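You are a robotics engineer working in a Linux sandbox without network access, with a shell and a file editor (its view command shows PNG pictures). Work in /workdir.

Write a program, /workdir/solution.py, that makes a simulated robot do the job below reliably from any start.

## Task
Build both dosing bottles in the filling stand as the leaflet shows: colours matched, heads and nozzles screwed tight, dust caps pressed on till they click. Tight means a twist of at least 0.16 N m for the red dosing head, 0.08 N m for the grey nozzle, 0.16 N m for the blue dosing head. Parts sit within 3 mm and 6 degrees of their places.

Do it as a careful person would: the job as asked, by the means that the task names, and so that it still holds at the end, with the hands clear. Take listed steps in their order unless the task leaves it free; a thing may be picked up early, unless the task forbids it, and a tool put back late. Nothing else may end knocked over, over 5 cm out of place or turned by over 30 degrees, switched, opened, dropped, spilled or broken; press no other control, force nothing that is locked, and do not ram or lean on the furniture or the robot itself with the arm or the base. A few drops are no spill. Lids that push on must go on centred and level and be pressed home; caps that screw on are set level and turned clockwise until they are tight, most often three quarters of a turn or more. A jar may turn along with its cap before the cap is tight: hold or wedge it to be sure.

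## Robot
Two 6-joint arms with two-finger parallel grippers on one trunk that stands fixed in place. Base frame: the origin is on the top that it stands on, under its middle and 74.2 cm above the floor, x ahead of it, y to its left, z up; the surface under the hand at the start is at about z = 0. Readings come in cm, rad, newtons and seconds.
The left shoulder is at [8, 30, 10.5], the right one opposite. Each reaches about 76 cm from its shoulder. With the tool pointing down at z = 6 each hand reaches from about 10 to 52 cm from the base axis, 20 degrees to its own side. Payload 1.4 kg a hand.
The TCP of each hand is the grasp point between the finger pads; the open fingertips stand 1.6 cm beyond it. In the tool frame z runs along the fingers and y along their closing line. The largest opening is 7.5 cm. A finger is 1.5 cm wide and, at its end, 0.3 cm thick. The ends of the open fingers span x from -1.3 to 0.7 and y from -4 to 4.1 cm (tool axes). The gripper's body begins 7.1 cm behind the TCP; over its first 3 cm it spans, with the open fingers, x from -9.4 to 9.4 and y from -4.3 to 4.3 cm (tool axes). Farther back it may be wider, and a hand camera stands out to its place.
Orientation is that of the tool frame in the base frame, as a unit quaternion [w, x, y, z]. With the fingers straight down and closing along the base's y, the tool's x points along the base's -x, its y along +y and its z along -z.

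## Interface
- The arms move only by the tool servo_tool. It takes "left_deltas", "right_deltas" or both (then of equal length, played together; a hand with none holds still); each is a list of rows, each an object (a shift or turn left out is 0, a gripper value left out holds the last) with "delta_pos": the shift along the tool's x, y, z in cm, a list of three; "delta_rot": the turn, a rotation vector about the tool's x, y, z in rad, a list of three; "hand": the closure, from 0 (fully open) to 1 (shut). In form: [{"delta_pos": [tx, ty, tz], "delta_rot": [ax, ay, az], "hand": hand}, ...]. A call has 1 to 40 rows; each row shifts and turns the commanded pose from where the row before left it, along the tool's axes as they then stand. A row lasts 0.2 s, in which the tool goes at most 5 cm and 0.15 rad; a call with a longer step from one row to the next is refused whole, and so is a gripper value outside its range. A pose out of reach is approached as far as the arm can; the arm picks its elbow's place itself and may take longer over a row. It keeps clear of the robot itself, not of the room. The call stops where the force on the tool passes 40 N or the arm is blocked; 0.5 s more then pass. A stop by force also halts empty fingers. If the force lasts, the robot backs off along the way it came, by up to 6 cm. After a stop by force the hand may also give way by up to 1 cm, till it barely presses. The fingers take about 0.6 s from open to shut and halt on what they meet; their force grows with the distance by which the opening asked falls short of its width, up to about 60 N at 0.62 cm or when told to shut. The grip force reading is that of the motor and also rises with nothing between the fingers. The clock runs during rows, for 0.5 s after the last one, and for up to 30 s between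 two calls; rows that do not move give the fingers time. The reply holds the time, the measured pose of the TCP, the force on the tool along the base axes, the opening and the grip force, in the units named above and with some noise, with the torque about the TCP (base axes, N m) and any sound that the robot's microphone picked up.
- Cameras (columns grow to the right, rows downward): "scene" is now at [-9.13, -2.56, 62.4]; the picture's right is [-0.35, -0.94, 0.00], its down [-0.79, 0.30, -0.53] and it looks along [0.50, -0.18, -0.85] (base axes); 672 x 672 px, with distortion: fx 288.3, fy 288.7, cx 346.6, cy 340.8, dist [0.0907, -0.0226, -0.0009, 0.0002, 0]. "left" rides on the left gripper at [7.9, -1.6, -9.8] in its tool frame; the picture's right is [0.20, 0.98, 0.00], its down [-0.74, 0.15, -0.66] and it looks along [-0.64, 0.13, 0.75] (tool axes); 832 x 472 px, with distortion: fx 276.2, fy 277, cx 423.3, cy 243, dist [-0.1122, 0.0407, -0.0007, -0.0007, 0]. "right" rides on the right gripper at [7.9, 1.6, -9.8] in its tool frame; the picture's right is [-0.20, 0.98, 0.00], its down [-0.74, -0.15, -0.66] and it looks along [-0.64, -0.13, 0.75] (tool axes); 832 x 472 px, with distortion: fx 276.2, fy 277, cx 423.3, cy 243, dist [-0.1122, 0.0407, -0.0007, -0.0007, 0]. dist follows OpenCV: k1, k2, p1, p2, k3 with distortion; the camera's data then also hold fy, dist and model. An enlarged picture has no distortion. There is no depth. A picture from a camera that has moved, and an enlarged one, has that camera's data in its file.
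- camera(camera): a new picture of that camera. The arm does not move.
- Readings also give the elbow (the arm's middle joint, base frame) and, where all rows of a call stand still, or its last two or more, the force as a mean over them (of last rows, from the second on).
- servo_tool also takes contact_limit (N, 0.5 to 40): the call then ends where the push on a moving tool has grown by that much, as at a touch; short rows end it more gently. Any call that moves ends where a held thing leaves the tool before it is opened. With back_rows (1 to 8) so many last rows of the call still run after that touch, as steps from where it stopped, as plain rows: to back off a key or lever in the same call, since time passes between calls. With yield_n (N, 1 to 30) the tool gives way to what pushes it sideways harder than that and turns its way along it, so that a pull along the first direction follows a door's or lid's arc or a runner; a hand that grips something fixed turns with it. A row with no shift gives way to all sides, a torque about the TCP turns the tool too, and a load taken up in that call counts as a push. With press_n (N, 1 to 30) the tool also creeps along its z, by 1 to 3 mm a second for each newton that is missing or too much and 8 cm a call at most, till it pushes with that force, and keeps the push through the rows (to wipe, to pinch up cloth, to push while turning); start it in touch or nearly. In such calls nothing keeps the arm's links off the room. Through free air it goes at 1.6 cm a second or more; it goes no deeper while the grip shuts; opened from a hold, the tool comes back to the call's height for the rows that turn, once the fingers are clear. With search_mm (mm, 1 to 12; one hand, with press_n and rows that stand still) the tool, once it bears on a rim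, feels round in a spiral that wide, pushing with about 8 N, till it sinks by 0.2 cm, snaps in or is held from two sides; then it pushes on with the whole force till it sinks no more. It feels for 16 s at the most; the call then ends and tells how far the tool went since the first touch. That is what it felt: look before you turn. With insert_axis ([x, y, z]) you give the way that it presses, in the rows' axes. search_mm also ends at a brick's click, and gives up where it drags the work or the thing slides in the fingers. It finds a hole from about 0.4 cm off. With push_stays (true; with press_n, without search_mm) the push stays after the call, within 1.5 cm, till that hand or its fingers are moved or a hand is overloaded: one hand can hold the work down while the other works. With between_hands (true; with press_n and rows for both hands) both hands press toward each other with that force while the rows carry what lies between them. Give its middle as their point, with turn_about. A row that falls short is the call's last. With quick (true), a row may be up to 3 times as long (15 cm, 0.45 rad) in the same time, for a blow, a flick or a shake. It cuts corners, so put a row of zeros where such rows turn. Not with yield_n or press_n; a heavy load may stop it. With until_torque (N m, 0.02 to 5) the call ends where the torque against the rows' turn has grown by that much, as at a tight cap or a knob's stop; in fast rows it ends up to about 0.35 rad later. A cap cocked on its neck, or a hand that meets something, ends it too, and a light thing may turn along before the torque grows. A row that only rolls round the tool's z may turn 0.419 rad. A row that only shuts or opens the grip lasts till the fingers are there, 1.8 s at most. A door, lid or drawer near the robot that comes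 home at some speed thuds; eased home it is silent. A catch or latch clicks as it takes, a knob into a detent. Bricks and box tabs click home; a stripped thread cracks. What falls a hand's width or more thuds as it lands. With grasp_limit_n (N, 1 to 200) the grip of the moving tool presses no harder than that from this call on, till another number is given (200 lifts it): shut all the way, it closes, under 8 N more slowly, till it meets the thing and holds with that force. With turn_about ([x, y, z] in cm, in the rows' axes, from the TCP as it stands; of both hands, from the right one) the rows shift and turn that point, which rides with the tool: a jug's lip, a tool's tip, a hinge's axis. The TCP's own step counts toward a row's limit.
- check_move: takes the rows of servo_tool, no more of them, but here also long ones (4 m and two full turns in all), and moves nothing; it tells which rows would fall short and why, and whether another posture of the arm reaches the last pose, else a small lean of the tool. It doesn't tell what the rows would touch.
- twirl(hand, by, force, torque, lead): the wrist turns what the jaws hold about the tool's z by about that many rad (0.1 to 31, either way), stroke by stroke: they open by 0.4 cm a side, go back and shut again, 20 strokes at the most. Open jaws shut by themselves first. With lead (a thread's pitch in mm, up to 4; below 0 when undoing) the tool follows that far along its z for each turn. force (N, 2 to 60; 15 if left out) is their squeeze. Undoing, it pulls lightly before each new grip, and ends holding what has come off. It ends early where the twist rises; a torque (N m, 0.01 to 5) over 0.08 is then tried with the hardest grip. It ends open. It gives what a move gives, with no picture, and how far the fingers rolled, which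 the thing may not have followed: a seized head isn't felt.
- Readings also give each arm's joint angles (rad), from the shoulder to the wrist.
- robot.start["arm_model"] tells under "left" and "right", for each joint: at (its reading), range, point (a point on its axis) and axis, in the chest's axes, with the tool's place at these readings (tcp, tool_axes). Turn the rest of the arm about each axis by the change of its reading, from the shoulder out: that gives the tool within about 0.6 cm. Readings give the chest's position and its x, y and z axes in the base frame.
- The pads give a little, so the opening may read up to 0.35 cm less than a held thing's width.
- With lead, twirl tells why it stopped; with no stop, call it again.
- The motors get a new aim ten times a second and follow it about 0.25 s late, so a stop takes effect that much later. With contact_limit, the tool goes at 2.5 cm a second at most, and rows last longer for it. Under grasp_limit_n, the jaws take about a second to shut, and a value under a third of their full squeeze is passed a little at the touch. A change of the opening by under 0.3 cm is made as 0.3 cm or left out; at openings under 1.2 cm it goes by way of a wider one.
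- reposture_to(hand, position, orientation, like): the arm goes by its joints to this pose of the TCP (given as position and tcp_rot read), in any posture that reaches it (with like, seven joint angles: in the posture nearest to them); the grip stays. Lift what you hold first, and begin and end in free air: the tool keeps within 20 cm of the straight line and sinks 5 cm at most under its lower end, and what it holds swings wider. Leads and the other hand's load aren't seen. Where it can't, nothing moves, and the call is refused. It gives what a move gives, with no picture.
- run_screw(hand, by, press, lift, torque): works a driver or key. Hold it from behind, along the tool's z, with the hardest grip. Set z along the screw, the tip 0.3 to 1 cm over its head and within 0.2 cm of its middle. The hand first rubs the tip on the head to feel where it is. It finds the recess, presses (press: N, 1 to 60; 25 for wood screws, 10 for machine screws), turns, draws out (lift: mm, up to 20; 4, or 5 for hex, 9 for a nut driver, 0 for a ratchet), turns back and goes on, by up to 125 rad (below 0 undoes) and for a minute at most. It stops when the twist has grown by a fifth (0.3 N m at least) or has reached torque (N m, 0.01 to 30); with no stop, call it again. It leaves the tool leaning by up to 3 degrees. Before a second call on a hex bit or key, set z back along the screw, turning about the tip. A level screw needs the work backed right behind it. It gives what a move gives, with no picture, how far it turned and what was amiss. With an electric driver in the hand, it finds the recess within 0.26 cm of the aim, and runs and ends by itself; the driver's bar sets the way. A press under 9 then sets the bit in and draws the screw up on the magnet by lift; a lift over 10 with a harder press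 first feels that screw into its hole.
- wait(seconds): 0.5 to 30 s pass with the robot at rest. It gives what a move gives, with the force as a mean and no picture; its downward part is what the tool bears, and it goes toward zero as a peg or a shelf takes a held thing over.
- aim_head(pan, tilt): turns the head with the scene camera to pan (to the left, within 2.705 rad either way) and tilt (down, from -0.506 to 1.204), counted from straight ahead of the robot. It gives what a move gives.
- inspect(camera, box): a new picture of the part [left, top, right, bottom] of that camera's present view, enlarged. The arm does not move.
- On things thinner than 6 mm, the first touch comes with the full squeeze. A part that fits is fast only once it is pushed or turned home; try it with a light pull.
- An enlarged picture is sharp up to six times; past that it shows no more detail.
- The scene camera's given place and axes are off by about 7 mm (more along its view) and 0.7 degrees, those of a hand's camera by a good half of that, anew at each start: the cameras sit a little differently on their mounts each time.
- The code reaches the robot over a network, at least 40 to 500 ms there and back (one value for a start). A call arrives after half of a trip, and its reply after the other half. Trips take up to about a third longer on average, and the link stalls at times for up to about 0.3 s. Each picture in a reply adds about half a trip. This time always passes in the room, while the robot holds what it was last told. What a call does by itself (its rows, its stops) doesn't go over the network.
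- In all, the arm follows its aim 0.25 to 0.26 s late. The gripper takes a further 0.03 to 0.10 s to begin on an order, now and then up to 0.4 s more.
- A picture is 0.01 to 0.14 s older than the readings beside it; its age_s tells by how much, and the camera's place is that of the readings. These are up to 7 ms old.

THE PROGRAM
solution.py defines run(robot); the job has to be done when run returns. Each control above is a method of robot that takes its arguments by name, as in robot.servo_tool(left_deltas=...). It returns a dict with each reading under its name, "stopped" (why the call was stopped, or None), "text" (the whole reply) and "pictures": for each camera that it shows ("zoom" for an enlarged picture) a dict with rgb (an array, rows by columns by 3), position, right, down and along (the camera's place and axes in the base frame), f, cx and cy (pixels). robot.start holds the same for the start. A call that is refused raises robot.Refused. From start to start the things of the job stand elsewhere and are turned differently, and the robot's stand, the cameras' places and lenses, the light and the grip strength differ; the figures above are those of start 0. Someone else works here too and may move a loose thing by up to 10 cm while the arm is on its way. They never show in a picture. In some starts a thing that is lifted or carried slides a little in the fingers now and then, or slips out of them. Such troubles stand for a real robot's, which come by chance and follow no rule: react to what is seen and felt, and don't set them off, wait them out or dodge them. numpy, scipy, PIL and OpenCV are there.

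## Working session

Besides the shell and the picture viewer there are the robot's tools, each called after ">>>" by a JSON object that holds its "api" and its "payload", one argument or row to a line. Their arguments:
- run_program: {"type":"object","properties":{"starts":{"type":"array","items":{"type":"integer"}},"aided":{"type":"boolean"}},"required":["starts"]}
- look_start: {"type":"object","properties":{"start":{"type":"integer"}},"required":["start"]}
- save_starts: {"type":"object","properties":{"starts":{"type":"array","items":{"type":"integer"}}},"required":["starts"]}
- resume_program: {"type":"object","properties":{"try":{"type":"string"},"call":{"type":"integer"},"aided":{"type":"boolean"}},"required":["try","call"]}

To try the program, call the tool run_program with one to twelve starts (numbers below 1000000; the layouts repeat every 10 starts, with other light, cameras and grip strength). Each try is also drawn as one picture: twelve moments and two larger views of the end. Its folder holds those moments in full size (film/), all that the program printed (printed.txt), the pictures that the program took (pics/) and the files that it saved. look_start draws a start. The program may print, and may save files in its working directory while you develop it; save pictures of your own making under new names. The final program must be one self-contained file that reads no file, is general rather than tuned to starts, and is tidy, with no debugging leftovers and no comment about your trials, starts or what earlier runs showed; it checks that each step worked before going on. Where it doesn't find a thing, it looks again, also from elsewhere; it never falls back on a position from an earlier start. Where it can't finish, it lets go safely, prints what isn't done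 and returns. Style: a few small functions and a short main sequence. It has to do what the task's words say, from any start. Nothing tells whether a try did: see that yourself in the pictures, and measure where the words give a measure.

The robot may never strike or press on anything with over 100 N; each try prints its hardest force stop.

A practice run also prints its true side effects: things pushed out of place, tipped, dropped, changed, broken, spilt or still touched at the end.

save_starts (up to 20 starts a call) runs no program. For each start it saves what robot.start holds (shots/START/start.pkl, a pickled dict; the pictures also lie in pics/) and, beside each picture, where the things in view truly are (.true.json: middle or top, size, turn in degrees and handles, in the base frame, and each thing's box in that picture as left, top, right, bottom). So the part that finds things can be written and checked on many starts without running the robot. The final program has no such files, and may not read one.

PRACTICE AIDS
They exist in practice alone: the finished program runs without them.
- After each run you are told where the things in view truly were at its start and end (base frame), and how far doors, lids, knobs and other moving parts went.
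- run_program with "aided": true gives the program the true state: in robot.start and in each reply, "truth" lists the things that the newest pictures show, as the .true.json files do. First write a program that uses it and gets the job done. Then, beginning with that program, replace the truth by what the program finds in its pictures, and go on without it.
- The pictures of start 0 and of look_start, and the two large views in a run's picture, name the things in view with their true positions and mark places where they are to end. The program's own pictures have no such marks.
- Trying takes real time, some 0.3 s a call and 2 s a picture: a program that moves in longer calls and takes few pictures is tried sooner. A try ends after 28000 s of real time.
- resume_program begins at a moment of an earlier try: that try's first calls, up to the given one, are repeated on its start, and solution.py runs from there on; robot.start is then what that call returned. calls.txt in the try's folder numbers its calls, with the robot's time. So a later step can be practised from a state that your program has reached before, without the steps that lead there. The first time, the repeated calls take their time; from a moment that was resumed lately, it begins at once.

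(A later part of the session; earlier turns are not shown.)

```bash
cd /workdir; cat src/p4_arm.py
```

```text
# ---------------------------------------------------------------- the arms

# What makes an arm's true pose differ from its readings: joint offsets and play, the place of its foot,
# of its camera and of its fingers, and a small rest that changes from one standpoint to the next.
OFFSETS, PLAY, FOOT, MOUNT, FINGERS, REST = (slice(a, a + n) for a, n in
                                             ((0, 6), (6, 6), (12, 6), (18, 6), (24, 3), (27, 6)))
ERROR_SPREAD = np.repeat([0.035, 0.002, 2.0, 0.6, 0.012, 0.06, 0.35, 0.008, 0.15, 0.03, 0.0012],
                         [6, 6, 2, 1, 2, 1, 3, 3, 3, 3, 3])
STIFFNESS = np.array([80, 80, 80, 10, 10, 10])  # N m per rad
FRICTION = np.array([0.0075, -0.0025, 0.0145, 0.0135, 0.0133, 0.015])  # how far a joint trails its command
SAG = np.array([0, 0, -0.0035, 0.0025, 0, 0])  # how far its command lies off when it is at ease
SHOULDER_ONLY = np.eye(6)[1]
OPEN = 7.5
PAD = np.array([-0.05, 0, 1.2])  # the point between the fingertips with which they grip
FINGER_POINTS = np.array([(0.5, 0.3, 1.6), (-0.6, 0, 1.6), (-1.9, 0, 0.1), (-2.9, 0, -1.5), (-4.5, 0, -3.4),
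                          (-6, 0, -5.3), (0.5, 0.8, -1.2), (0.5, 1.6, -3.3), (0.5, 2.4, -5.3)])
BODY_POINTS = np.array(list(product(np.linspace(-9.4, 10.6, 11), np.linspace(-4.3, 4.3, 5), [-7.1])))


def pointing(lean):
    """The hand pointing down, leaning forward about its closing line."""
    return turn((np.pi - lean) * Y)


class Arm:
    """One arm with its camera. Its poses are true ones, as far as the calibration has got."""

    def __init__(self, robot, side):
        self.robot, self.side = robot, side
        self.foot = shift(np.multiply(robot.start["arm_model"][side]["point"][0], [1, 1, 0]))
        self.error, self.doubt = np.zeros(len(ERROR_SPREAD)), np.diag(ERROR_SPREAD ** 2)
        self.sag, self.slack = SAG, np.zeros(6)
        self.q, self.heard, self.in_step, self.gape = None, "", False, OPEN
        self.held = self.taken_from = None
        self.read(robot.start)
        self.command = self.q
        view = robot.start["pictures"][side]
        camera = shift(view["position"])
        camera[:3, :3] = Rotation.from_matrix(np.c_[view["right"], view["down"], view["along"]]).as_matrix()
        self.mount = inv(self.foot @ forward(self.q)) @ camera

    def read(self, reply):
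        position, quaternion, self.force, self.moment, self.opening = (
            reply[f"{self.side}_{name}"] for name in ("position", "tcp_rot", "force", "moment", "opening"))
        pose = shift(position)
        pose[:3, :3] = Rotation.from_quat(np.roll(quaternion, -1)).as_matrix()
        q = inverse(inv(self.foot) @ pose)
        if self.q is not None:
            self.slack = np.clip(self.slack - (q - self.q) / 0.003, -1, 1)
        self.q = q
        self.heard += str(reply.get("heard", ""))

    # --- true poses

    def flange(self, error, q):
        q = q + error[OFFSETS] + error[PLAY] * self.slack
        return self.foot @ twist(error[FOOT]) @ forward(q) @ twist(error[REST])

    def camera(self, error=None, q=None):
        error = self.error if error is None else error
        return self.flange(error, self.q if q is None else q) @ self.mount @ twist(error[MOUNT])

    def hand(self, q=None):
        return self.flange(self.error, self.q if q is None else q) @ shift(self.error[FINGERS])

    @property
    def base(self):
        return self.foot @ twist(self.error[FOOT])

    def polar(self, point):
        x, y, _ = point - self.base[:3, 3]
        return np.hypot(x, y), np.arctan2(y, x)

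    def facing(self, point, roll=0):
        """An upright frame at a point, with x away from the arm's foot but for the roll."""
        return shift(point) @ turn((self.polar(point)[1] + roll) * Z)

    def roll(self):
        """The hand's present roll, in the sense of `facing`."""
        closing = (inv(self.facing(self.hand()[:3, 3])) @ self.hand())[:2, 1]
        return np.arctan2(-closing[0], closing[1])

    def solve(self, pose):
        """Joint angles for a hand's pose, and how far the hand has to tip outward to get there."""
        pivot = (pose @ self.held.pose if self.held else pose)[:3, 3]
        frame, tail = self.facing(pivot), inv(twist(self.error[REST]) @ shift(self.error[FINGERS]))
        for tip in np.arange(0, 1, 0.015):
            q = inverse(inv(self.base) @ frame @ turn(-tip * Y) @ inv(frame) @ pose @ tail) - self.error[OFFSETS]
            if q[3] < HIGH[3] - 0.035 and q[2] > 0.5:
                if np.all((q > LOW) & (q < HIGH)):
                    return q, tip
                break
        raise Trouble(f"the {self.side} arm does not reach {pose[:3, 3].round()}")

    def tips(self, pose):
        """How far the hand has to tip outward for a pose; infinite if that does not help."""
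        try:
            return self.solve(pose)[1]
        except Trouble:
            return np.inf

    # --- motion

    def rows(self, commands, longest=4.5, widest=0.14):
        """The tool's rows that lead through these joint commands."""
        rows, last = [], self.command
        for command in commands:
            step = untwist(inv(forward(last)) @ forward(command))
            count = int(max(norm(step[:3]) / longest, norm(step[3:]) / widest)) + 1
            poses = [forward(q) for q in np.linspace(last, command, count + 1)]
            steps = [untwist(inv(a) @ b).tolist() for a, b in zip(poses, poses[1:])]
            rows += [{"delta_pos": step[:3], "delta_rot": step[3:]} for step in steps]
            last = command
        return rows

    def send(self, commands, opening=None, **limits):
        commands = np.clip(commands, LOW + 0.002, HIGH - 0.002)
        rows = self.rows(commands)
        if opening is not None:
            rows = [dict(row, hand=1 - opening / OPEN) for row in rows]
            self.gape = opening or self.gape
        self.command = commands[-1]
        for first in range(0, len(rows), 40):
            reply = self.robot.servo_tool(**{f"{self.side}_deltas": rows[first:first + 40]}, **limits)
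            self.read(reply)
            if reply["stopped"] or any("out of reach" in key for key in reply):
                self.command, self.in_step = self.q, False
                raise Trouble(f"the {self.side} arm stopped short ({reply['stopped'] or 'out of reach'})")

    def get_in_step(self, anyway=False):
        """Gives the arm an absolute aim: a stop leaves its commanded pose unknown, and relative rows drift."""
        if anyway or not self.in_step:
            command = np.clip(self.lead(self.q), LOW + 0.002, HIGH - 0.002)
            pose = self.foot @ forward(command)
            quaternion = np.roll(Rotation.from_matrix(pose[:3, :3]).as_quat(), 1)
            with suppress(self.robot.Refused):
                self.read(self.robot.reposture_to(hand=self.side, position=pose[:3, 3].tolist(),
                                                  orientation=quaternion.tolist()))
                self.command, self.in_step = command, True

    def allows(self, poses, margin=0.5):
        """Whether the arm gets through these poses without meeting the robot, with room for each joint at the end."""
        if max(map(self.tips, poses)) == np.inf:
            return False
        self.get_in_step()
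        path = [self.solve(pose)[0] for pose in poses]
        last = self.lead(path[-1], np.sign(path[-1] - path[-2]))
        path += list(last + 0.03 * margin * np.vstack([np.eye(6), -np.eye(6)]))
        rows = self.rows(np.clip(path, LOW + 0.002, HIGH - 0.002), 30, 1)
        return not any("fall short" in key for key in self.robot.check_move(**{f"{self.side}_deltas": rows}))

    def pressing(self, q, force):
        """The change of command with which the soft joints push straight down."""
        return -force * jacobian(forward, q)[2] / 100 / STIFFNESS

    def lead(self, q, way=0):
        """The command that brings the joints to q when they come this way; the shoulder's lag grows with its load."""
        load = norm((forward(q) @ shift(-TCP - WRIST * Z))[:2, 3]) - SHOULDER[0]
        return q + self.sag + FRICTION * way + load * SHOULDER_ONLY * (0.00068 * way - 0.00018)

    def glide(self, poses, opening=None, press=0, learn=False):
        """Follows poses, leading each joint by its friction; in free air it can learn the joints' sag."""
        self.get_in_step()
        commands, start, last, way = [], self.q, self.q, np.zeros(6)
        for q in [self.solve(pose)[0] for pose in poses]:
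            moves = abs(q - last) > 0.003
            way, last = np.where(moves, np.sign(q - last), way), np.where(moves, q, last)
            commands.append(self.lead(q, way) + self.error[PLAY] * way + self.pressing(q, press))
        self.send(commands + commands[-1:] * 2, opening)
        if learn and abs(self.force[2]) < 3:
            miss = np.clip(self.command - self.lead(self.q, way), -0.01, 0.01)
            self.sag = self.sag + 0.12 * miss * ((self.q - start) * way > 0.02)

    def move(self, goal, step=1.0, **options):
        self.glide(line(self.hand(), goal, step), **options)

    def relax(self, opening=None, rows=1, **limits):
        """Sets each command amid its joint's friction, so that the hand pushes on nothing."""
        self.get_in_step()
        self.send([self.lead(self.q)] * rows, opening, **limits)

    def grip(self, force):
        self.relax(0, 7, grasp_limit_n=force)

    def release(self):
        """Stops pushing, then opens the fingers as wide as they were before the grip."""
        self.relax(rows=2)
        self.relax(self.gape, 3)
        self.held = None

    def settle(self, goal, point=PAD, within=0.04, height=0.12):
        """Inches a point of the hand to a goal, with the two wrist joints and for the height the shoulder."""
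        extra = np.zeros((3, 6))
        for attempt in range(20):
            miss, start = goal - apply(self.hand(), point), self.q
            leeway = max(1, attempt / 8)
            joints = [3, 4] if abs(miss[2]) < height * leeway else [3, 4, 1]
            if norm(miss[:2]) < within * leeway and len(joints) == 2 or norm(self.force) > 12:
                break
            slopes = jacobian(lambda q: self.hand(q) @ shift(point), start)[:len(joints), joints]
            step = np.zeros(6)
            step[joints] = np.linalg.solve(slopes, miss[:len(joints)])
            step[joints] *= abs(step[joints]) * norm(slopes, axis=0) > 0.6 * within
            way = np.sign(step).astype(int)
            self.send([self.lead(start + step, way) + way * extra[way, range(6)]] * 2)
            short = (start + step - self.q) * way
            extra[way, range(6)] += 0.5 * np.clip(short, -0.008, 0.008) + 0.001 * (abs(self.q - start) < 0.0015)
        self.relax()

    def dip_way(self, point):
        """Where a point of the hand goes for each cm that the shoulder alone lowers it, and the shoulder's turn."""
        slope = jacobian(lambda q: self.hand(q) @ shift(point), self.q)[:3, 1]
        return slope / -slope[2], 1 / -slope[2]

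    def dip(self, point, depth):
        """Lowers a point of the hand with the shoulder alone, so that no other joint's friction sets it off."""
        turns = np.linspace(0, depth * self.dip_way(point)[1], 4)[1:]
        self.send([self.lead(self.q + angle * SHOULDER_ONLY, SHOULDER_ONLY) for angle in turns])

    # --- ways through the room; an obstacle is an upright cylinder: place, radius and top

    def lack(self, pose, obstacles, margin, openings=(1, 4, OPEN)):
        """How much higher the hand, with what it holds, must be to clear the obstacles."""
        points = [BODY_POINTS]
        if self.held:
            points.append(girth(self.held.pose, self.held.shape.radius, 0))
            openings = [self.opening]
        points += [(FINGER_POINTS + opening / 2 * Y) * [1, side, 1] for opening in openings for side in (1, -1)]
        points = apply(pose, np.vstack(points))
        return max([top + margin - points[norm((points - place)[:, :2], axis=1) < radius + margin, 2].min(initial=99)
                    for place, radius, top in obstacles], default=-99)

    def route(self, goal, obstacles):
        """Poses from here to a goal: up, out from the shoulder, round over all obstacles, in and down."""
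        ends = self.hand(), goal
        raised = [shift(max(11 - end[2, 3], 0) * Z) @ end for end in ends]
        outer = [shift(max(16 - self.polar(end[:3, 3])[0], 0) * self.facing(end[:3, 3])[:3, 0]) @ end
                 for end in raised]
        first, last = (self.solve(end)[0] for end in outer)
        count = int(max(abs(last - first) * [14, 14, 10, 8, 8, 8])) + 2
        poses = raised[:1] + line(raised[0], outer[0], 2) + [self.hand(q) for q in np.linspace(first, last, count)]
        poses += line(outer[1], raised[1], 2)
        places = np.array([pose[:3, 3] for pose in poses])
        heights = places[:, 2] + [max(self.lack(pose, obstacles, 1.3), 0) for pose in poses]
        apart = norm(places[:, None, :2] - places[:, :2], axis=2)
        heights = (heights - np.maximum(apart - 2, 0)).max(axis=1)
        poses = [shift((height - pose[2, 3]) * Z) @ pose for pose, height in zip(poses, heights)]
        return line(ends[0], poses[0], 1.5) + poses + line(poses[-1], goal, 1.0)

    def travel(self, goal, obstacles, opening=None):
        self.get_in_step(anyway=True)
        self.glide(self.route(goal, obstacles), opening)

    def over(self, pose, obstacles, margin=1.3):
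        """The pose, raised as far as it takes to clear the obstacles."""
        return shift(max(self.lack(pose, obstacles, margin), 0) * Z) @ pose

    # --- camera

    def picture(self):
        return Picture(self.robot.camera(camera=self.side)["pictures"][self.side])

    def zoom(self, wide, points):
        """An enlarged picture of the region round these points."""
        pixels = wide.project(apply(inv(self.camera()), points))
        half = np.maximum(np.ptp(pixels, axis=0) / 2 + 14, wide.size / 9)
        half = np.minimum((half / wide.size).max(), 0.35) * wide.size
        middle = np.clip((pixels.min(0) + pixels.max(0)) / 2, half, wide.size - half)
        box = np.r_[middle - half, middle + half].astype(int).tolist()
        return Picture(self.robot.inspect(camera=self.side, box=box)["pictures"]["zoom"])

    def fit(self, things, *pictures):
        """Fits things, and the fingers beside them, to pictures from the present standpoint."""
        self.doubt[REST], self.doubt[:, REST], self.error[REST] = 0, 0, 0
        self.doubt[REST, REST] = np.diag(ERROR_SPREAD[REST] ** 2)
        return Fit(self, things + [Thing(Fingers(self.opening), np.eye(4), held=True)], *pictures)

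    def look_at(self, things, *pictures):
        """Fits things and, if the first of them matches the pictures, takes the result over."""
        fit = self.fit(things, *pictures)
        if fit.matches[0] > 0.35:
            fit.accept()
        return fit.matches[0] > 0.35
```

```bash
cd /workdir; cat src/p1_geometry.py src/p2_shapes.py
```

```text
"""Builds both dosing bottles in the filling stand.

Things are found by fitting their outlines to the edges in the hand cameras' pictures. The same fits
calibrate the arms, whose readings are some degrees off. Lengths are in cm, angles in rad, forces in N;
a pose is a 4 x 4 matrix.
"""
from collections import namedtuple
from contextlib import suppress
from functools import lru_cache
from itertools import product

import cv2
import numpy as np
from numpy.linalg import inv, norm
from scipy.linalg import block_diag
from scipy.spatial.transform import Rotation


class Trouble(Exception):
    """A step did not work out."""


# ---------------------------------------------------------------- geometry

X, Y, Z = np.eye(3)


def shift(offset):
    pose = np.eye(4)
    pose[:3, 3] = offset
    return pose


def turn(vector):
    pose = np.eye(4)
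    pose[:3, :3] = cv2.Rodrigues(np.array(vector, float))[0]
    return pose


def twist(six):
    """The pose made of a shift and a rotation vector."""
    return shift(six[:3]) @ turn(six[3:])


def untwist(pose):
    return np.r_[pose[:3, 3], Rotation.from_matrix(pose[:3, :3]).as_rotvec()]


def apply(pose, points):
    return points @ pose[:3, :3].T + pose[:3, 3]


def unit(vectors):
    return vectors / (norm(vectors, axis=-1, keepdims=True) + 1e-12)


def aligning(a, b):
    """The shortest turn that takes direction a to direction b."""
    return turn(unit(np.cross(a, b)) * np.arctan2(norm(np.cross(a, b)), a @ b))


def line(start, end, step):
    """Poses on the straight way from start to end, about `step` apart."""
    way, swing = end[:3, 3] - start[:3, 3], untwist(inv(start) @ end)[3:]
    count = int(max(norm(way) / step, norm(swing) / 0.1)) + 1
    return [shift(way * k / count) @ start @ turn(swing * k / count) for k in range(1, count + 1)]


def jacobian(pose_of, values):
    """How a pose shifts and turns, along the outer axes, with each of the values that it depends on."""
    here = pose_of(values)
    columns = []
    for step in 1e-5 * np.eye(len(values)):
        there = pose_of(values + step)
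        spin = there[:3, :3] @ here[:3, :3].T
        columns.append(np.r_[there[:3, 3] - here[:3, 3], spin[2, 1], spin[0, 2], spin[1, 0]])
    return np.array(columns).T / 1e-5


# ---------------------------------------------------------------- kinematics of one arm

SHOULDER = np.array([2.0, 0, 10.5])
UPPER_ARM = np.array([0, 0, 26.405])
FOREARM = np.array([24.5, 0, 6.005])
WRIST = 7.41
TCP = np.array([4.39, 0, 16.63])
LOW = np.array([-2.583, -1.536, 0.035, -1.536, -1.536, -2.059])
HIGH = np.array([2.583, 2.059, 3.054, 1.536, 1.536, 2.059])
DOWN = turn(np.pi * Y)


def forward(q):
    """The tool's pose over the arm's foot at joint angles q."""
    pose = turn(q[0] * Z) @ shift(SHOULDER) @ turn(q[1] * Y) @ shift(UPPER_ARM)
    pose = pose @ turn((q[2] - np.pi / 2) * Y) @ shift(FOREARM) @ turn((q[3] - np.pi / 2) * Y)
    return pose @ shift(-WRIST * Z) @ turn(-q[4] * X) @ turn(-q[5] * Z) @ DOWN @ shift(TCP)


def inverse(pose):
    """The joint angles for a pose over the arm's foot; not numbers where it is too far."""
    centre = pose @ shift(-TCP)
    swing = np.arctan2(centre[1, 3], centre[0, 3])
    centre = turn(-swing * Z) @ centre
    pitch, tip = np.arctan2(-centre[0, 2], -centre[2, 2]), -np.arcsin(centre[1, 2])
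    reach = centre[:3, 3] + WRIST * np.array([np.sin(pitch), 0, np.cos(pitch)]) - SHOULDER
    a, b, c = norm(UPPER_ARM), norm(FOREARM), norm(reach)
    if c >= a + b:
        return np.full(6, np.nan)
    shoulder = np.arctan2(reach[0], reach[2]) - np.arccos((a * a + c * c - b * b) / (2 * a * c))
    elbow = np.pi - np.arccos((a * a + b * b - c * c) / (2 * a * b)) + np.arctan2(FOREARM[2], FOREARM[0])
    rest = inv(turn(pitch * Y) @ turn(-tip * X)) @ centre @ DOWN
    roll = -np.arctan2(rest[1, 0], rest[0, 0])
    return np.array([swing, shoulder, elbow, pitch - shoulder - elbow + np.pi, tip, roll])


# ---------------------------------------------------------------- shapes
# A shape gives the edges that it may show to an eye (points and directions), spots of known colour,
# and how deep a point lies inside it.

# Cross-sections: radius, height, 1 at a visible rim, and the colour from there to the next row.
SECTIONS = {
    "nothing": [(0, 0, 0, None)],
    "bottle": [(0, 0, 0, None), (1.85, 0, 0, None), (2.004, 0.22, 1, None), (2.004, 4.8, 1, "own"),
               (2.004, 6.1, 1, "brown"), (1.886, 6.69, 0, "brown"), (1.685, 7.09, 0, "brown"),
               (1.167, 7.67, 0, "brown"), (1.167, 8.13, 0, None), (1.225, 8.18, 0, "brown"), (1.225, 8.72, 0, None),
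               (1.159, 9.18, 1, None), (0.932, 9.18, 1, None), (0.932, 7, 0, None), (0, 7, 0, None)],
    "guide": [(0.26, 0.06, 0, None), (0.831, 0.06, 1, "green"), (0.831, 0.99, 0, None), (1.203, 0.99, 1, None),
              (1.203, 1.29, 1, "green"), (0.685, 1.29, 1, "green"), (0.685, 2.14, 1, None),
              (0.641, 2.2, 1, "green"), (0.42, 2.2, 1, None), (0.272, 2.04, 1, None)],
    "pin": [(0, 0, 0, None), (0.13, 0, 0, None), (0.244, 0.17, 1, None), (0.244, 2.52, 0, None),
            (0.594, 2.52, 1, "steel"), (0.594, 3.43, 1, "steel"), (0.495, 3.55, 1, "steel"),
            (0.245, 3.55, 1, "steel"), (0.245, 4.94, 1, None), (0.116, 5.14, 1, None), (0, 5.14, 0, None)],
    "holder": [(0.32, 0, 0, None), (0.893, 0, 1, None), (0.893, 1.5, 1, None), (0.352, 1.5, 1, None)],
    "head": [(1.3, 0, 0, None), (1.6, 0, 0, None), (1.771, 0.2, 1, "own"), (1.771, 1.8, 1, None),
             (1.632, 2.02, 0, "white"), (1.393, 2.02, 0, None), (1.393, 2.87, 1, None), (1.244, 2.87, 0, "white"),
             (1.244, 3.87, 1, "white"), (0.741, 3.87, 0, "white"), (0.741, 5.24, 1, None), (0.647, 5.36, 1, None),
             (0.333, 5.36, 1, None), (0.333, 3.7, 0, None), (1.3, 1.6, 0, None)],
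    "collar": [(1.44, 0, 1, None), (1.98, 0, 1, "black"), (1.98, 0.76, 1, None), (1.92, 0.82, 0, "black"),
               (1.49, 0.82, 0, None), (1.42, 0.75, 1, "black")],
    "nozzle": [(0.75, 0, 0, None), (1.07, 0, 0, None), (1.129, 0.08, 1, "grey"), (1.129, 1.07, 1, None),
               (1.072, 1.3, 1, "grey"), (0.498, 2.27, 0, None), (0.394, 2.56, 1, None), (0.138, 2.56, 1, None),
               (0.138, 1.3, 0, None), (0.75, 1.3, 0, None)],
    "cap": [(1.4, 0, 0, None), (1.595, 0, 1, "own"), (1.595, 3.99, 1, None), (1.397, 4.19, 1, "own"),
            (0, 4.19, 0, None), (0, 4.05, 0, None), (1.4, 3.9, 0, None)],
}


def circle(radius, height, gap):
    angles = np.linspace(0, 2 * np.pi, int(2 * np.pi * radius / gap) + 8, endpoint=False)
    outward = np.c_[np.cos(angles), np.sin(angles), 0 * angles]
    return np.c_[radius * outward + height * Z, np.cross(Z, outward)]


def girth(pose, radius, *heights):
    """Points round a pose's axis at some heights."""
    return apply(pose, np.vstack([circle(radius, height, 2)[:, :3] for height in heights]))


def stroke(start, end, gap):
    start, end = np.array(start, float), np.array(end, float)
    count = max(int(norm(end - start) / gap), 1)
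    points = start + (end - start) * (np.arange(count)[:, None] + 0.5) / count
    return np.c_[points, np.tile(unit(end - start), (count, 1))]


class Lathe:
    """Round pieces on one axis, each given by its kind and the height of its foot."""
    CELL = 0.02

    def __init__(self, colour, *pieces):
        self.colour, self.pieces, self.sides = colour, pieces, []
        grid = np.zeros((1000, 150), np.uint8)
        for kind, foot in pieces:
            rows = [(r, z + foot, rim, colour if paint == "own" else paint) for r, z, rim, paint in SECTIONS[kind]]
            self.sides += [row + after[:2] for row, after in zip(rows, rows[1:] + rows[:1])]
            corners = (np.array([row[:2] for row in rows]) + [0, 1]) / self.CELL
            cv2.fillPoly(grid, [np.round(corners).astype(np.int32)], 1)
        inside, outside = (cv2.distanceTransform(g, cv2.DIST_L2, 3) for g in (grid, 1 - grid))
        self.field = (inside - outside - grid) * self.CELL
        self.radius, self.height = np.max([side[:2] for side in self.sides], axis=0)

    def edges(self, eye, gap=0.1):
        found = [np.zeros((0, 6))] + [circle(r, z, gap) for r, z, rim, *_ in self.sides if rim]
        for r, z, _, _, r2, z2 in self.sides:
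            graze = (r + (r2 - r) / (z2 - z) * (eye[2] - z)) / norm(eye[:2]) if z2 > z and r else 1
            if abs(graze) < 1:
                for angle in np.arctan2(eye[1], eye[0]) + np.arccos(graze) * np.array([1, -1]):
                    outward = np.cos(angle) * X + np.sin(angle) * Y
                    found.append(stroke(r * outward + z * Z, r2 * outward + z2 * Z, gap))
        return np.vstack(found)

    def spots(self, eye):
        around = circle(1, 0, 2)[:, :3]
        return [((r + r2) / 2 * outward + (z + z2) / 2 * Z, paint)
                for (r, z, _, paint, r2, z2), outward in product(self.sides, around)
                if paint and unit((z2 - z) * outward + (r - r2) * Z) @ unit(eye) > 0.4]

    def depth(self, points):
        row = np.clip((points[..., 2] + 1) / self.CELL + 0.5, 0, 999).astype(int)
        column = np.minimum(np.hypot(points[..., 0], points[..., 1]) / self.CELL + 0.5, 149).astype(int)
        return self.field[row, column]


lathe = lru_cache(None)(Lathe)


class Stand:
    """The filling stand: a block with two round pockets and a colour mark before each."""
    LENGTH, WIDTH, TOP, FLOOR, BORE = 9.91, 3.55, 2.8, 0.8, 2.09
    POCKETS = {"red": -5.57, "blue": 5.57}
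    MARK, MARK_ROWS, MARK_HEIGHTS = 1.8, (-2.45, -3.36), (0.69, 2.2)

    def edges(self, eye, gap=0.1):
        x, y, z, gap = self.LENGTH, self.WIDTH, self.TOP, 2 * gap
        found = [stroke((0.8 - x, s * y, z), (x - 0.8, s * y, z), gap) for s in (1, -1)]
        found += [stroke((s * x, 0.8 - y, z), (s * x, y - 0.8, z), gap) for s in (1, -1)]
        for middle in self.POCKETS.values():
            found += [circle(self.BORE, h, gap) + [middle, 0, 0, 0, 0, 0] for h in (z, self.FLOOR)]
            ends = middle - self.MARK, middle + self.MARK
            for rows in ([(row, z) for row in self.MARK_ROWS], [(-y, h) for h in self.MARK_HEIGHTS]):
                found += [stroke((ends[0], *row), (ends[1], *row), gap) for row in rows]
                found += [stroke((end, *rows[0]), (end, *rows[1]), gap) for end in ends]
        return np.vstack(found)

    def spots(self, _eye):
        return [(np.array([middle + x, np.mean(self.MARK_ROWS), self.TOP]), colour)
                for colour, middle in self.POCKETS.items() for x in (0, -1.2, 1.2)]

    def depth(self, points):
        x, y, z = np.moveaxis(points, -1, 0)
        pocket = np.maximum(np.hypot(abs(x) - self.POCKETS["blue"], y) - self.BORE, self.FLOOR - z)
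        return np.minimum.reduce([self.LENGTH - abs(x), self.WIDTH - abs(y), self.TOP - z, pocket])


class Fingers:
    """Both fingers in the tool's frame; y counts from a pad's face outward."""
    OUTER = np.array([(0.5, 0.28, 1.5), (0.49, 0.755, -1.2), (0.55, 2.41, -5.3)])
    BACK = np.array([(0.45, 0, 1.56), (-0.62, 0, 1.55), (-1.89, 0, 0.13), (-2.9, 0, -1.46)])

    def __init__(self, opening):
        self.half = opening / 2

    def edges(self, eye, gap=0.1):
        outer = np.vstack([self.OUTER[:2], self.OUTER[1:].mean(axis=0)])
        ridges = [(ridge + self.half * Y) * [1, side, 1] for ridge in (outer, self.BACK) for side in (1, -1)]
        return np.vstack([stroke(a, b, gap)[1:-1] for ridge in ridges for a, b in zip(ridge, ridge[1:])])

    def depth(self, points):
        x, y, z = np.moveaxis(points, -1, 0)
        y = abs(y) - self.half
        back = np.interp(z, self.BACK[:0:-1, 2], self.BACK[:0:-1, 0]) + np.minimum(z + 1.46, 0)
        thickness = np.interp(z, self.OUTER[::-1, 2], self.OUTER[::-1, 1])
        taper = np.clip((x - back) / (0.5 - back + 1e-6), 0, 1) ** 0.5
        finger = np.minimum.reduce([y, thickness * taper - y, 0.5 - x, x - back, 1.56 - z])
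        return np.maximum(finger, np.minimum(-7 - z, 1.2 - x))


class Thing:
    """A shape with its pose (in the hand's frame when held) and how far that may be off, along its own axes."""

    def __init__(self, shape, pose, spread=(0,) * 6, held=False, pivot=0):
        self.shape, self.pose, self.spread, self.held, self.pivot = shape, pose, spread, held, pivot

    @property
    def place(self):
        return self.pose[:3, 3]


RAY = np.r_[np.arange(0.04, 1, 0.04), np.arange(1, 16, 0.12)]


def in_sight(shape, points, eye, others=()):
    """Which points the eye sees past their shape and other shapes, given with the pose into their frames."""
    rays = points[:, None] + unit(eye - points)[:, None] * RAY[:, None]
    clear = shape.depth(rays).max(axis=1, initial=-1) < 0.02
    for other, into in others:
        clear[clear] = other.depth(apply(into, rays[clear])).max(axis=1, initial=-1) < -0.07
    return clear
```

```bash
cd /workdir; cat src/p3_vision.py; cat src/off.py; ls runs | tail -12
```

```text
# ---------------------------------------------------------------- pictures

# Colours as the logarithms of red over green, blue over green, and brightness: their means and spreads.
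COLOURS = {
    "red": ((1.2, -0.15, 4.1), (0.4, 0.25, 0.7)), "blue": ((-0.33, 0.57, 4.4), (0.25, 0.25, 0.7)),
    "green": ((-0.48, -0.42, 4.5), (0.2, 0.17, 0.7)), "brown": ((0.35, -0.18, 4.0), (0.25, 0.2, 0.6)),
    "white": ((0.04, -0.06, 5.2), (0.15, 0.15, 0.4)), "grey": ((0.04, -0.05, 4.2), (0.15, 0.18, 0.4)),
    "black": ((0.04, -0.04, 3.7), (0.15, 0.18, 0.45)), "steel": ((0.07, -0.1, 4.75), (0.2, 0.25, 0.6)),
}


class Picture:
    """A camera picture with the lookups that finding and fitting need."""

    def __init__(self, data):
        self.focal = np.array([data["f"], data.get("fy", data["f"])])
        self.centre = np.array([data["cx"], data["cy"]])
        self.lens = data.get("dist", np.zeros(5))
        self.image = cv2.GaussianBlur(data["rgb"].astype(np.float32), (0, 0), 0.8)
        self.size = np.array(self.image.shape[1::-1])
        red, green, blue = np.moveaxis(np.log(self.image + 10), -1, 0)
        self.tones = np.dstack([red - green, blue - green, (red + green + blue) / 3])
        soft = cv2.GaussianBlur(np.log(self.image + 25), (0, 0), 1.0)
        gx, gy = cv2.Sobel(soft, -1, 1, 0) / 8, cv2.Sobel(soft, -1, 0, 1) / 8
        xx, xy, yy = (gx * gx).sum(2), (gx * gy).sum(2), (gy * gy).sum(2)
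        strength = np.sqrt(xx + yy) + 1e-6
        self.grain = np.dstack([xx - yy, 2 * xy]) / (strength * (strength + 0.025))[..., None]

    def project(self, points):
        flat = np.clip(points[..., :2] / np.maximum(points[..., 2:], 0.1), -3, 3)
        k1, k2, p1, p2, k3 = self.lens
        square = (flat ** 2).sum(-1, keepdims=True)
        skew = np.array([p2, p1])
        scale = 1 + square * (k1 + square * (k2 + square * k3)) + 2 * (flat @ skew)[..., None]
        return self.centre + self.focal * (flat * scale + square * skew)

    def outline(self, points, directions):
        """Pixels of edge points, and the directions across the edge there."""
        pixels = self.project(points)
        along = unit(self.project(points + 0.01 * directions) - pixels)
        return pixels, along[..., ::-1] * [-1, 1]

    def shows(self, pixels):
        return ((pixels > 4) & (pixels < self.size - 5)).all(-1)

    def lookup(self, layer, pixels):
        spot = np.clip(pixels + 0.5, 0, self.size - 1).astype(int)
        return layer[spot[..., 1], spot[..., 0]]

    def edge_score(self, pixels, across):
        """From -1 to 1: how well the picture's edges at these pixels run the expected way."""
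        wanted = np.stack([across[..., 0] ** 2 - across[..., 1] ** 2, 2 * across.prod(-1)], -1)
        return (self.lookup(self.grain, pixels) * wanted).sum(-1) * self.shows(pixels)

    def colour_score(self, pixels, colours):
        mean, spread = np.moveaxis([COLOURS[colour] for colour in colours], 1, 0)
        return np.exp(-0.5 * (((self.lookup(self.tones, pixels) - mean) / spread) ** 2).sum(-1)) * self.shows(pixels)

    def nearest_edges(self, pixels, across, window):
        """How far across each pixel the likeliest edge lies, and how clear it is."""
        steps = np.arange(-window - 2, window + 3)
        cuts = 0
        for aside in (-2, 0, 2):
            at = (pixels + aside * across[:, ::-1] * [1, -1])[:, None] + steps[:, None] * across[:, None]
            cuts = cuts + cv2.remap(self.image, at.astype(np.float32), None, cv2.INTER_LINEAR) / 3
        slope = norm(cuts[:, 2:] - cuts[:, :-2], axis=2) / 2
        inner, rows = slope[:, 1:-1], np.arange(len(pixels))
        contrast = inner / (cuts[:, 2:-2].mean(2) + 25) * ((inner >= slope[:, :-2]) & (inner >= slope[:, 2:]))
        best = (contrast / (contrast + 0.04) * np.exp(-1.4 * (steps[2:-2] / window) ** 2)).argmax(1)
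        before, peak, after = (slope[rows, best + k] for k in range(3))
        offset = best - window + np.clip(0.5 * (before - after) / (before - 2 * peak + after - 1e-9), -0.5, 0.5)
        return offset, np.clip((contrast[rows, best] - 0.008) / (contrast[rows, best] + 0.02), 0, 1)


def pattern_scores(picture, camera, shape, lie, cells, steepness):
    """How well a shape, turned by `lie` relative to the line of sight, would match at each of the cells."""
    eye = lie[:3, :3].T @ (30 * (np.cos(steepness) * X + np.sin(steepness) * Z))
    edges = shape.edges(eye, 0.25)
    edges = edges[in_sight(shape, edges[:, :3], eye)]
    edges = edges[np.linspace(0, len(edges) - 1, 60).astype(int)]
    spots, colours = map(np.array, zip(*shape.spots(eye)))
    seen = in_sight(shape, spots, eye)
    spots, colours = spots[seen], colours[seen]
    toward = unit((camera[:3, 3] - cells) * [1, 1, 0])
    axes = camera[:3, :3].T @ np.stack([toward, np.cross(Z, toward), 0 * toward + Z], -1) @ lie[:3, :3]
    origins = (apply(inv(camera), cells + lie[2, 3] * Z))[:, None]
    hits = picture.colour_score(picture.project(origins + spots @ axes.mT), colours)
    scores = np.min([hits[:, colours == colour].mean(1) for colour in set(colours)], axis=0)
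    likely = scores > 0.25
    outline = picture.outline(origins[likely] + edges[:, :3] @ axes[likely].mT, edges[:, 3:] @ axes[likely].mT)
    scores[likely] = np.sqrt(scores[likely]) * picture.edge_score(*outline).mean(1)
    return scores * likely


ANY_YAW = [turn(angle * Z) for angle in np.arange(0, 2 * np.pi, 0.09)]


def search(picture, camera, shape, centre, reach, lies=(np.eye(4),), step=0.2):
    """The likeliest poses of a shape that rests within reach of a centre, with their scores, best first."""
    offsets = np.mgrid[-reach:reach:step, -reach:reach:step, 0:1].reshape(3, -1).T
    cells = centre + offsets[norm(offsets, axis=1) < reach]
    sight = unit(camera[:3, 3] - cells)
    usable = picture.shows(picture.project(apply(inv(camera), cells))) & (sight[:, 2] > 0.5)
    cells, sight = cells[usable], sight[usable]
    bands = np.minimum(np.round(np.arcsin(sight[:, 2]) / 0.28), 4) * 0.28
    scores = np.zeros((len(lies), len(cells)))
    for (k, lie), band in product(enumerate(lies), np.unique(bands)):
        scores[k, bands == band] = pattern_scores(picture, camera, shape, lie, cells[bands == band], band)
    found = []
    while len(found) < 3 and scores.max(initial=0) > 0.1:
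        k, at = np.unravel_index(scores.argmax(), scores.shape)
        facing = turn(np.arctan2(sight[at, 1], sight[at, 0]) * Z)
        found.append((scores[k, at], shift(cells[at]) @ facing @ lies[k]))
        scores[:, norm(cells - cells[at], axis=1) < 3] = 0
    return found


class Fit:
    """Finds the arm's errors and the things' poses that best explain pictures from one standpoint."""

    def __init__(self, arm, things, wide, zoom=None):
        self.arm, self.things = arm, things
        self.start = np.r_[arm.error, np.zeros(6 * len(things))]
        self.doubt = block_diag(arm.doubt, *[np.diag(np.square(t.spread) + 1e-8) for t in things])
        self.state, self.left = self.start, self.doubt
        self.slopes = [jacobian(lambda state: self.in_camera(k, state), self.state) for k in range(len(things))]
        self.trace()
        for k, slack in product(range(len(things)), (2, 0.7)):
            self.slide(wide, k, slack)
        self.trace()
        for window in (5, 4, 3, 2):
            self.refine([(wide, window)])
        if zoom:
            self.left = inv(0.97 * inv(self.doubt) + 0.03 * inv(self.left))
            for k in range(len(things)):
                self.slide(zoom, k, 1)
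            for window in (7, 5, 4, 3, 3):
                self.refine([(wide, 2), (zoom, window)])

    def change(self, k, state=None):
        return (self.state if state is None else state)[len(self.arm.error):][6 * k:6 * k + 6]

    def pose(self, k, state):
        thing = self.things[k]
        return thing.pose @ shift(thing.pivot * Z) @ twist(self.change(k, state)) @ shift(-thing.pivot * Z)

    def in_camera(self, k, state):
        if self.things[k].held:
            return inv(self.arm.mount @ twist(state[MOUNT])) @ shift(state[FINGERS]) @ self.pose(k, state)
        return inv(self.arm.camera(state)) @ self.pose(k, state)

    def trace(self):
        """Works out which edges of each thing the camera can see."""
        poses = [self.in_camera(k, self.state) for k in range(len(self.things))]
        self.edges = []
        for thing, pose in zip(self.things, poses):
            others = [(t.shape, inv(p) @ pose) for t, p in zip(self.things, poses) if t is not thing]
            edges = thing.shape.edges(inv(pose)[:3, 3])
            self.edges.append(edges[in_sight(thing.shape, edges[:, :3], inv(pose)[:3, 3], others)])

    def outline(self, picture, k):
        """A thing's edge pixels, the directions across them, their motion with the state, and their scale."""
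        pose = self.in_camera(k, self.state)
        points = apply(pose, self.edges[k][:, :3])
        pixels, across = picture.outline(points, self.edges[k][:, 3:] @ pose[:3, :3].T)
        shown = picture.shows(pixels)
        points, pixels = points[shown], pixels[shown]
        per_cm = np.stack([picture.project(points + 1e-3 * axis) - pixels for axis in (X, Y, Z)], -1) / 1e-3
        motion = np.concatenate([per_cm, np.cross((points - pose[:3, 3])[:, None], per_cm)], -1) @ self.slopes[k]
        return pixels, across[shown], motion, picture.focal[0] / norm(pose[:3, 3])

    def slide(self, picture, k, slack):
        """Tries a thing's outline all over the four main ways in which it is in doubt, and keeps the best."""
        pixels, across, motion, _ = self.outline(picture, k)
        if len(pixels) < 20:
            return
        pixels, across, motion = (values[::len(pixels) // 90 + 1] for values in (pixels, across, motion))
        root = np.linalg.cholesky(self.left)
        _, sizes, modes = np.linalg.svd(np.vstack(motion @ root), full_matrices=False)
        sizes, modes = sizes[:4] / np.sqrt(len(pixels)), root @ modes[:4].T
        steps = max(1.8, (np.maximum(sizes, 1).prod() / 200) ** 0.25) / sizes
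        tries = np.stack(np.meshgrid(*[np.arange(-(3.5 // s), 3.5 // s + 1) * s for s in steps]), -1).reshape(-1, 4)
        tries = tries[norm(tries, axis=1) < 3.5]
        scores = np.concatenate([picture.edge_score(pixels + np.tensordot(some, motion @ modes, (1, 2)), across).mean(1)
                                 for some in np.array_split(tries, len(tries) // 4000 + 1)])
        self.state = self.state + modes @ tries[np.argmax(scores - 0.008 * (tries ** 2).sum(1))]
        self.left = self.left - modes * (1 - np.minimum(slack * steps, 1) ** 2) @ modes.T

    def refine(self, views):
        """Pulls all outlines onto the nearest edges, and notes which share of each outline lies on one."""
        rows, self.matches = [], np.zeros(len(self.things))
        for (picture, window), k in product(views, range(len(self.things))):
            pixels, across, motion, scale = self.outline(picture, k)
            if len(pixels) >= 20:
                offsets, clarity = picture.nearest_edges(pixels, across, window)
                noise = np.hypot(0.4, 0.012 * scale)
                self.matches[k] = np.mean((abs(offsets) < 1.5 * noise) * np.minimum(3 * clarity, 1))
                weights = clarity ** 2 / noise ** 2 * min(1, 60 / len(pixels))
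                rows.append(np.c_[offsets, weights, 0 * offsets + window / 4, (across[..., None] * motion).sum(1)])
        if not rows:
            return
        rows, prior, step = np.vstack(rows), inv(self.doubt), 0 * self.state
        (offsets, weights, tolerance), slopes = rows.T[:3], rows[:, 3:]
        for _ in range(4):
            weighted = slopes.T * weights / (1 + ((offsets - slopes @ step) / tolerance) ** 2)
            self.left = inv(prior + weighted @ slopes)
            step = self.left @ (weighted @ offsets + prior @ (self.start - self.state))
        self.state = self.state + step

    def accept(self):
        """Takes the result over into the arm's calibration and the things."""
        count = len(self.arm.error)
        self.arm.error, self.arm.doubt = self.state[:count], self.left[:count, :count]
        for thing, pose in [(thing, self.pose(k, self.state)) for k, thing in enumerate(self.things)]:
            thing.pose = pose


"""offline helpers: exec(open('src/off.py').read())"""
import pickle, json, glob, sys, time, os
exec(''.join(open('/workdir/src/%s.py' % f).read() for f in ('p1_geometry', 'p2_shapes', 'p3_vision', 'p4_arm')))
np.set_printoptions(precision=3, suppress=True, linewidth=220)
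sys.path.insert(0, '/workdir/tmp'); from mont import mont
@lru_cache(None)
def pic_files(run):
    calls = [int(l.split()[0]) for l in open(f'{run}/calls.txt') if l.split()[3] in ('camera', 'inspect')]
    files = sorted((os.path.basename(f)[:-4] for f in glob.glob(f'{run}/pics/*.png') if not os.path.basename(f).startswith('000')), key=lambda n: int(n.split('_')[0]))
    return dict(zip(calls, files))
def load_pic(run, name):
    name = pic_files(run)[int(name.split('_')[0])]
    d = json.load(open(f'{run}/pics/{name}.json')); d = {k: (np.array(v) if isinstance(v, list) else v) for k, v in d.items()}
    d['rgb'] = cv2.imread(f'{run}/pics/{name}.png')[:, :, ::-1].copy(); p = Picture(d); p.data = d; return p
def load_arm(rec):
    a = Arm.__new__(Arm); a.__dict__.update({k: (v.copy() if hasattr(v, 'copy') else v) for k, v in rec['arm'].items()}); a.held = None; return a
def shape_of(d): return Stand() if d[0] == 'stand' else Fingers(d[1]) if d[0] == 'fingers' else lathe(d[1], *d[2])
def load_things(rec): return [Thing(shape_of(d), *rest) for d, *rest in rec['things']]
def log(run): return pickle.load(open(f'{run}/log.pkl', 'rb'))
def draw(pic, uvs, k=1, cols=((0, 255, 255), (255, 0, 255), (255, 255, 0), (0, 128, 255), (0, 255, 0))):
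    img = cv2.resize(np.ascontiguousarray(pic.data['rgb'][:, :, ::-1]), None, fx=k, fy=k, interpolation=cv2.INTER_CUBIC); H, W = img.shape[:2]
    for i, uv in enumerate(uvs):
        for u, v in (uv + .5) * k - .5:
            if 0 <= u < W - 1 and 0 <= v < H - 1: img[int(round(v)), int(round(u))] = cols[i % len(cols)]
    return img
def refit(run, rec):
    a = load_arm(rec); pics = [load_pic(run, n) for n in rec['pics']]; return Fit(a, load_things(rec), *pics), pics
def overlay(fit, pic, k=1): return draw(pic, [fit.outline(pic, i)[0] for i in range(len(fit.things))], k)
NAMES = {'iron oxide bottle': ('bottle', 'red'), 'cobalt oxide bottle': ('bottle', 'blue'), 'pin guide': ('guide', None), 'dosing pin': ('pin', None), 'hanger collar': ('collar', None), 'red dosing head': ('head', 'red'), 'blue dosing head': ('head', 'blue'), 'grey nozzle': ('nozzle', None), 'red dust cap': ('cap', 'red'), 'blue dust cap': ('cap', 'blue')}
def all_truth(L):
    T = {}
    for r in L:
        for t in r.get('truth') or []:
            if t['name'] in NAMES: T[(*NAMES[t['name']], tuple(t['centre']))] = t
    return T
038_start138
038_start139
038_start140
038_start141
039_start130
040_start130
041_start150
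041_start151
041_start153
041_start155
041_start160
041_start161
```

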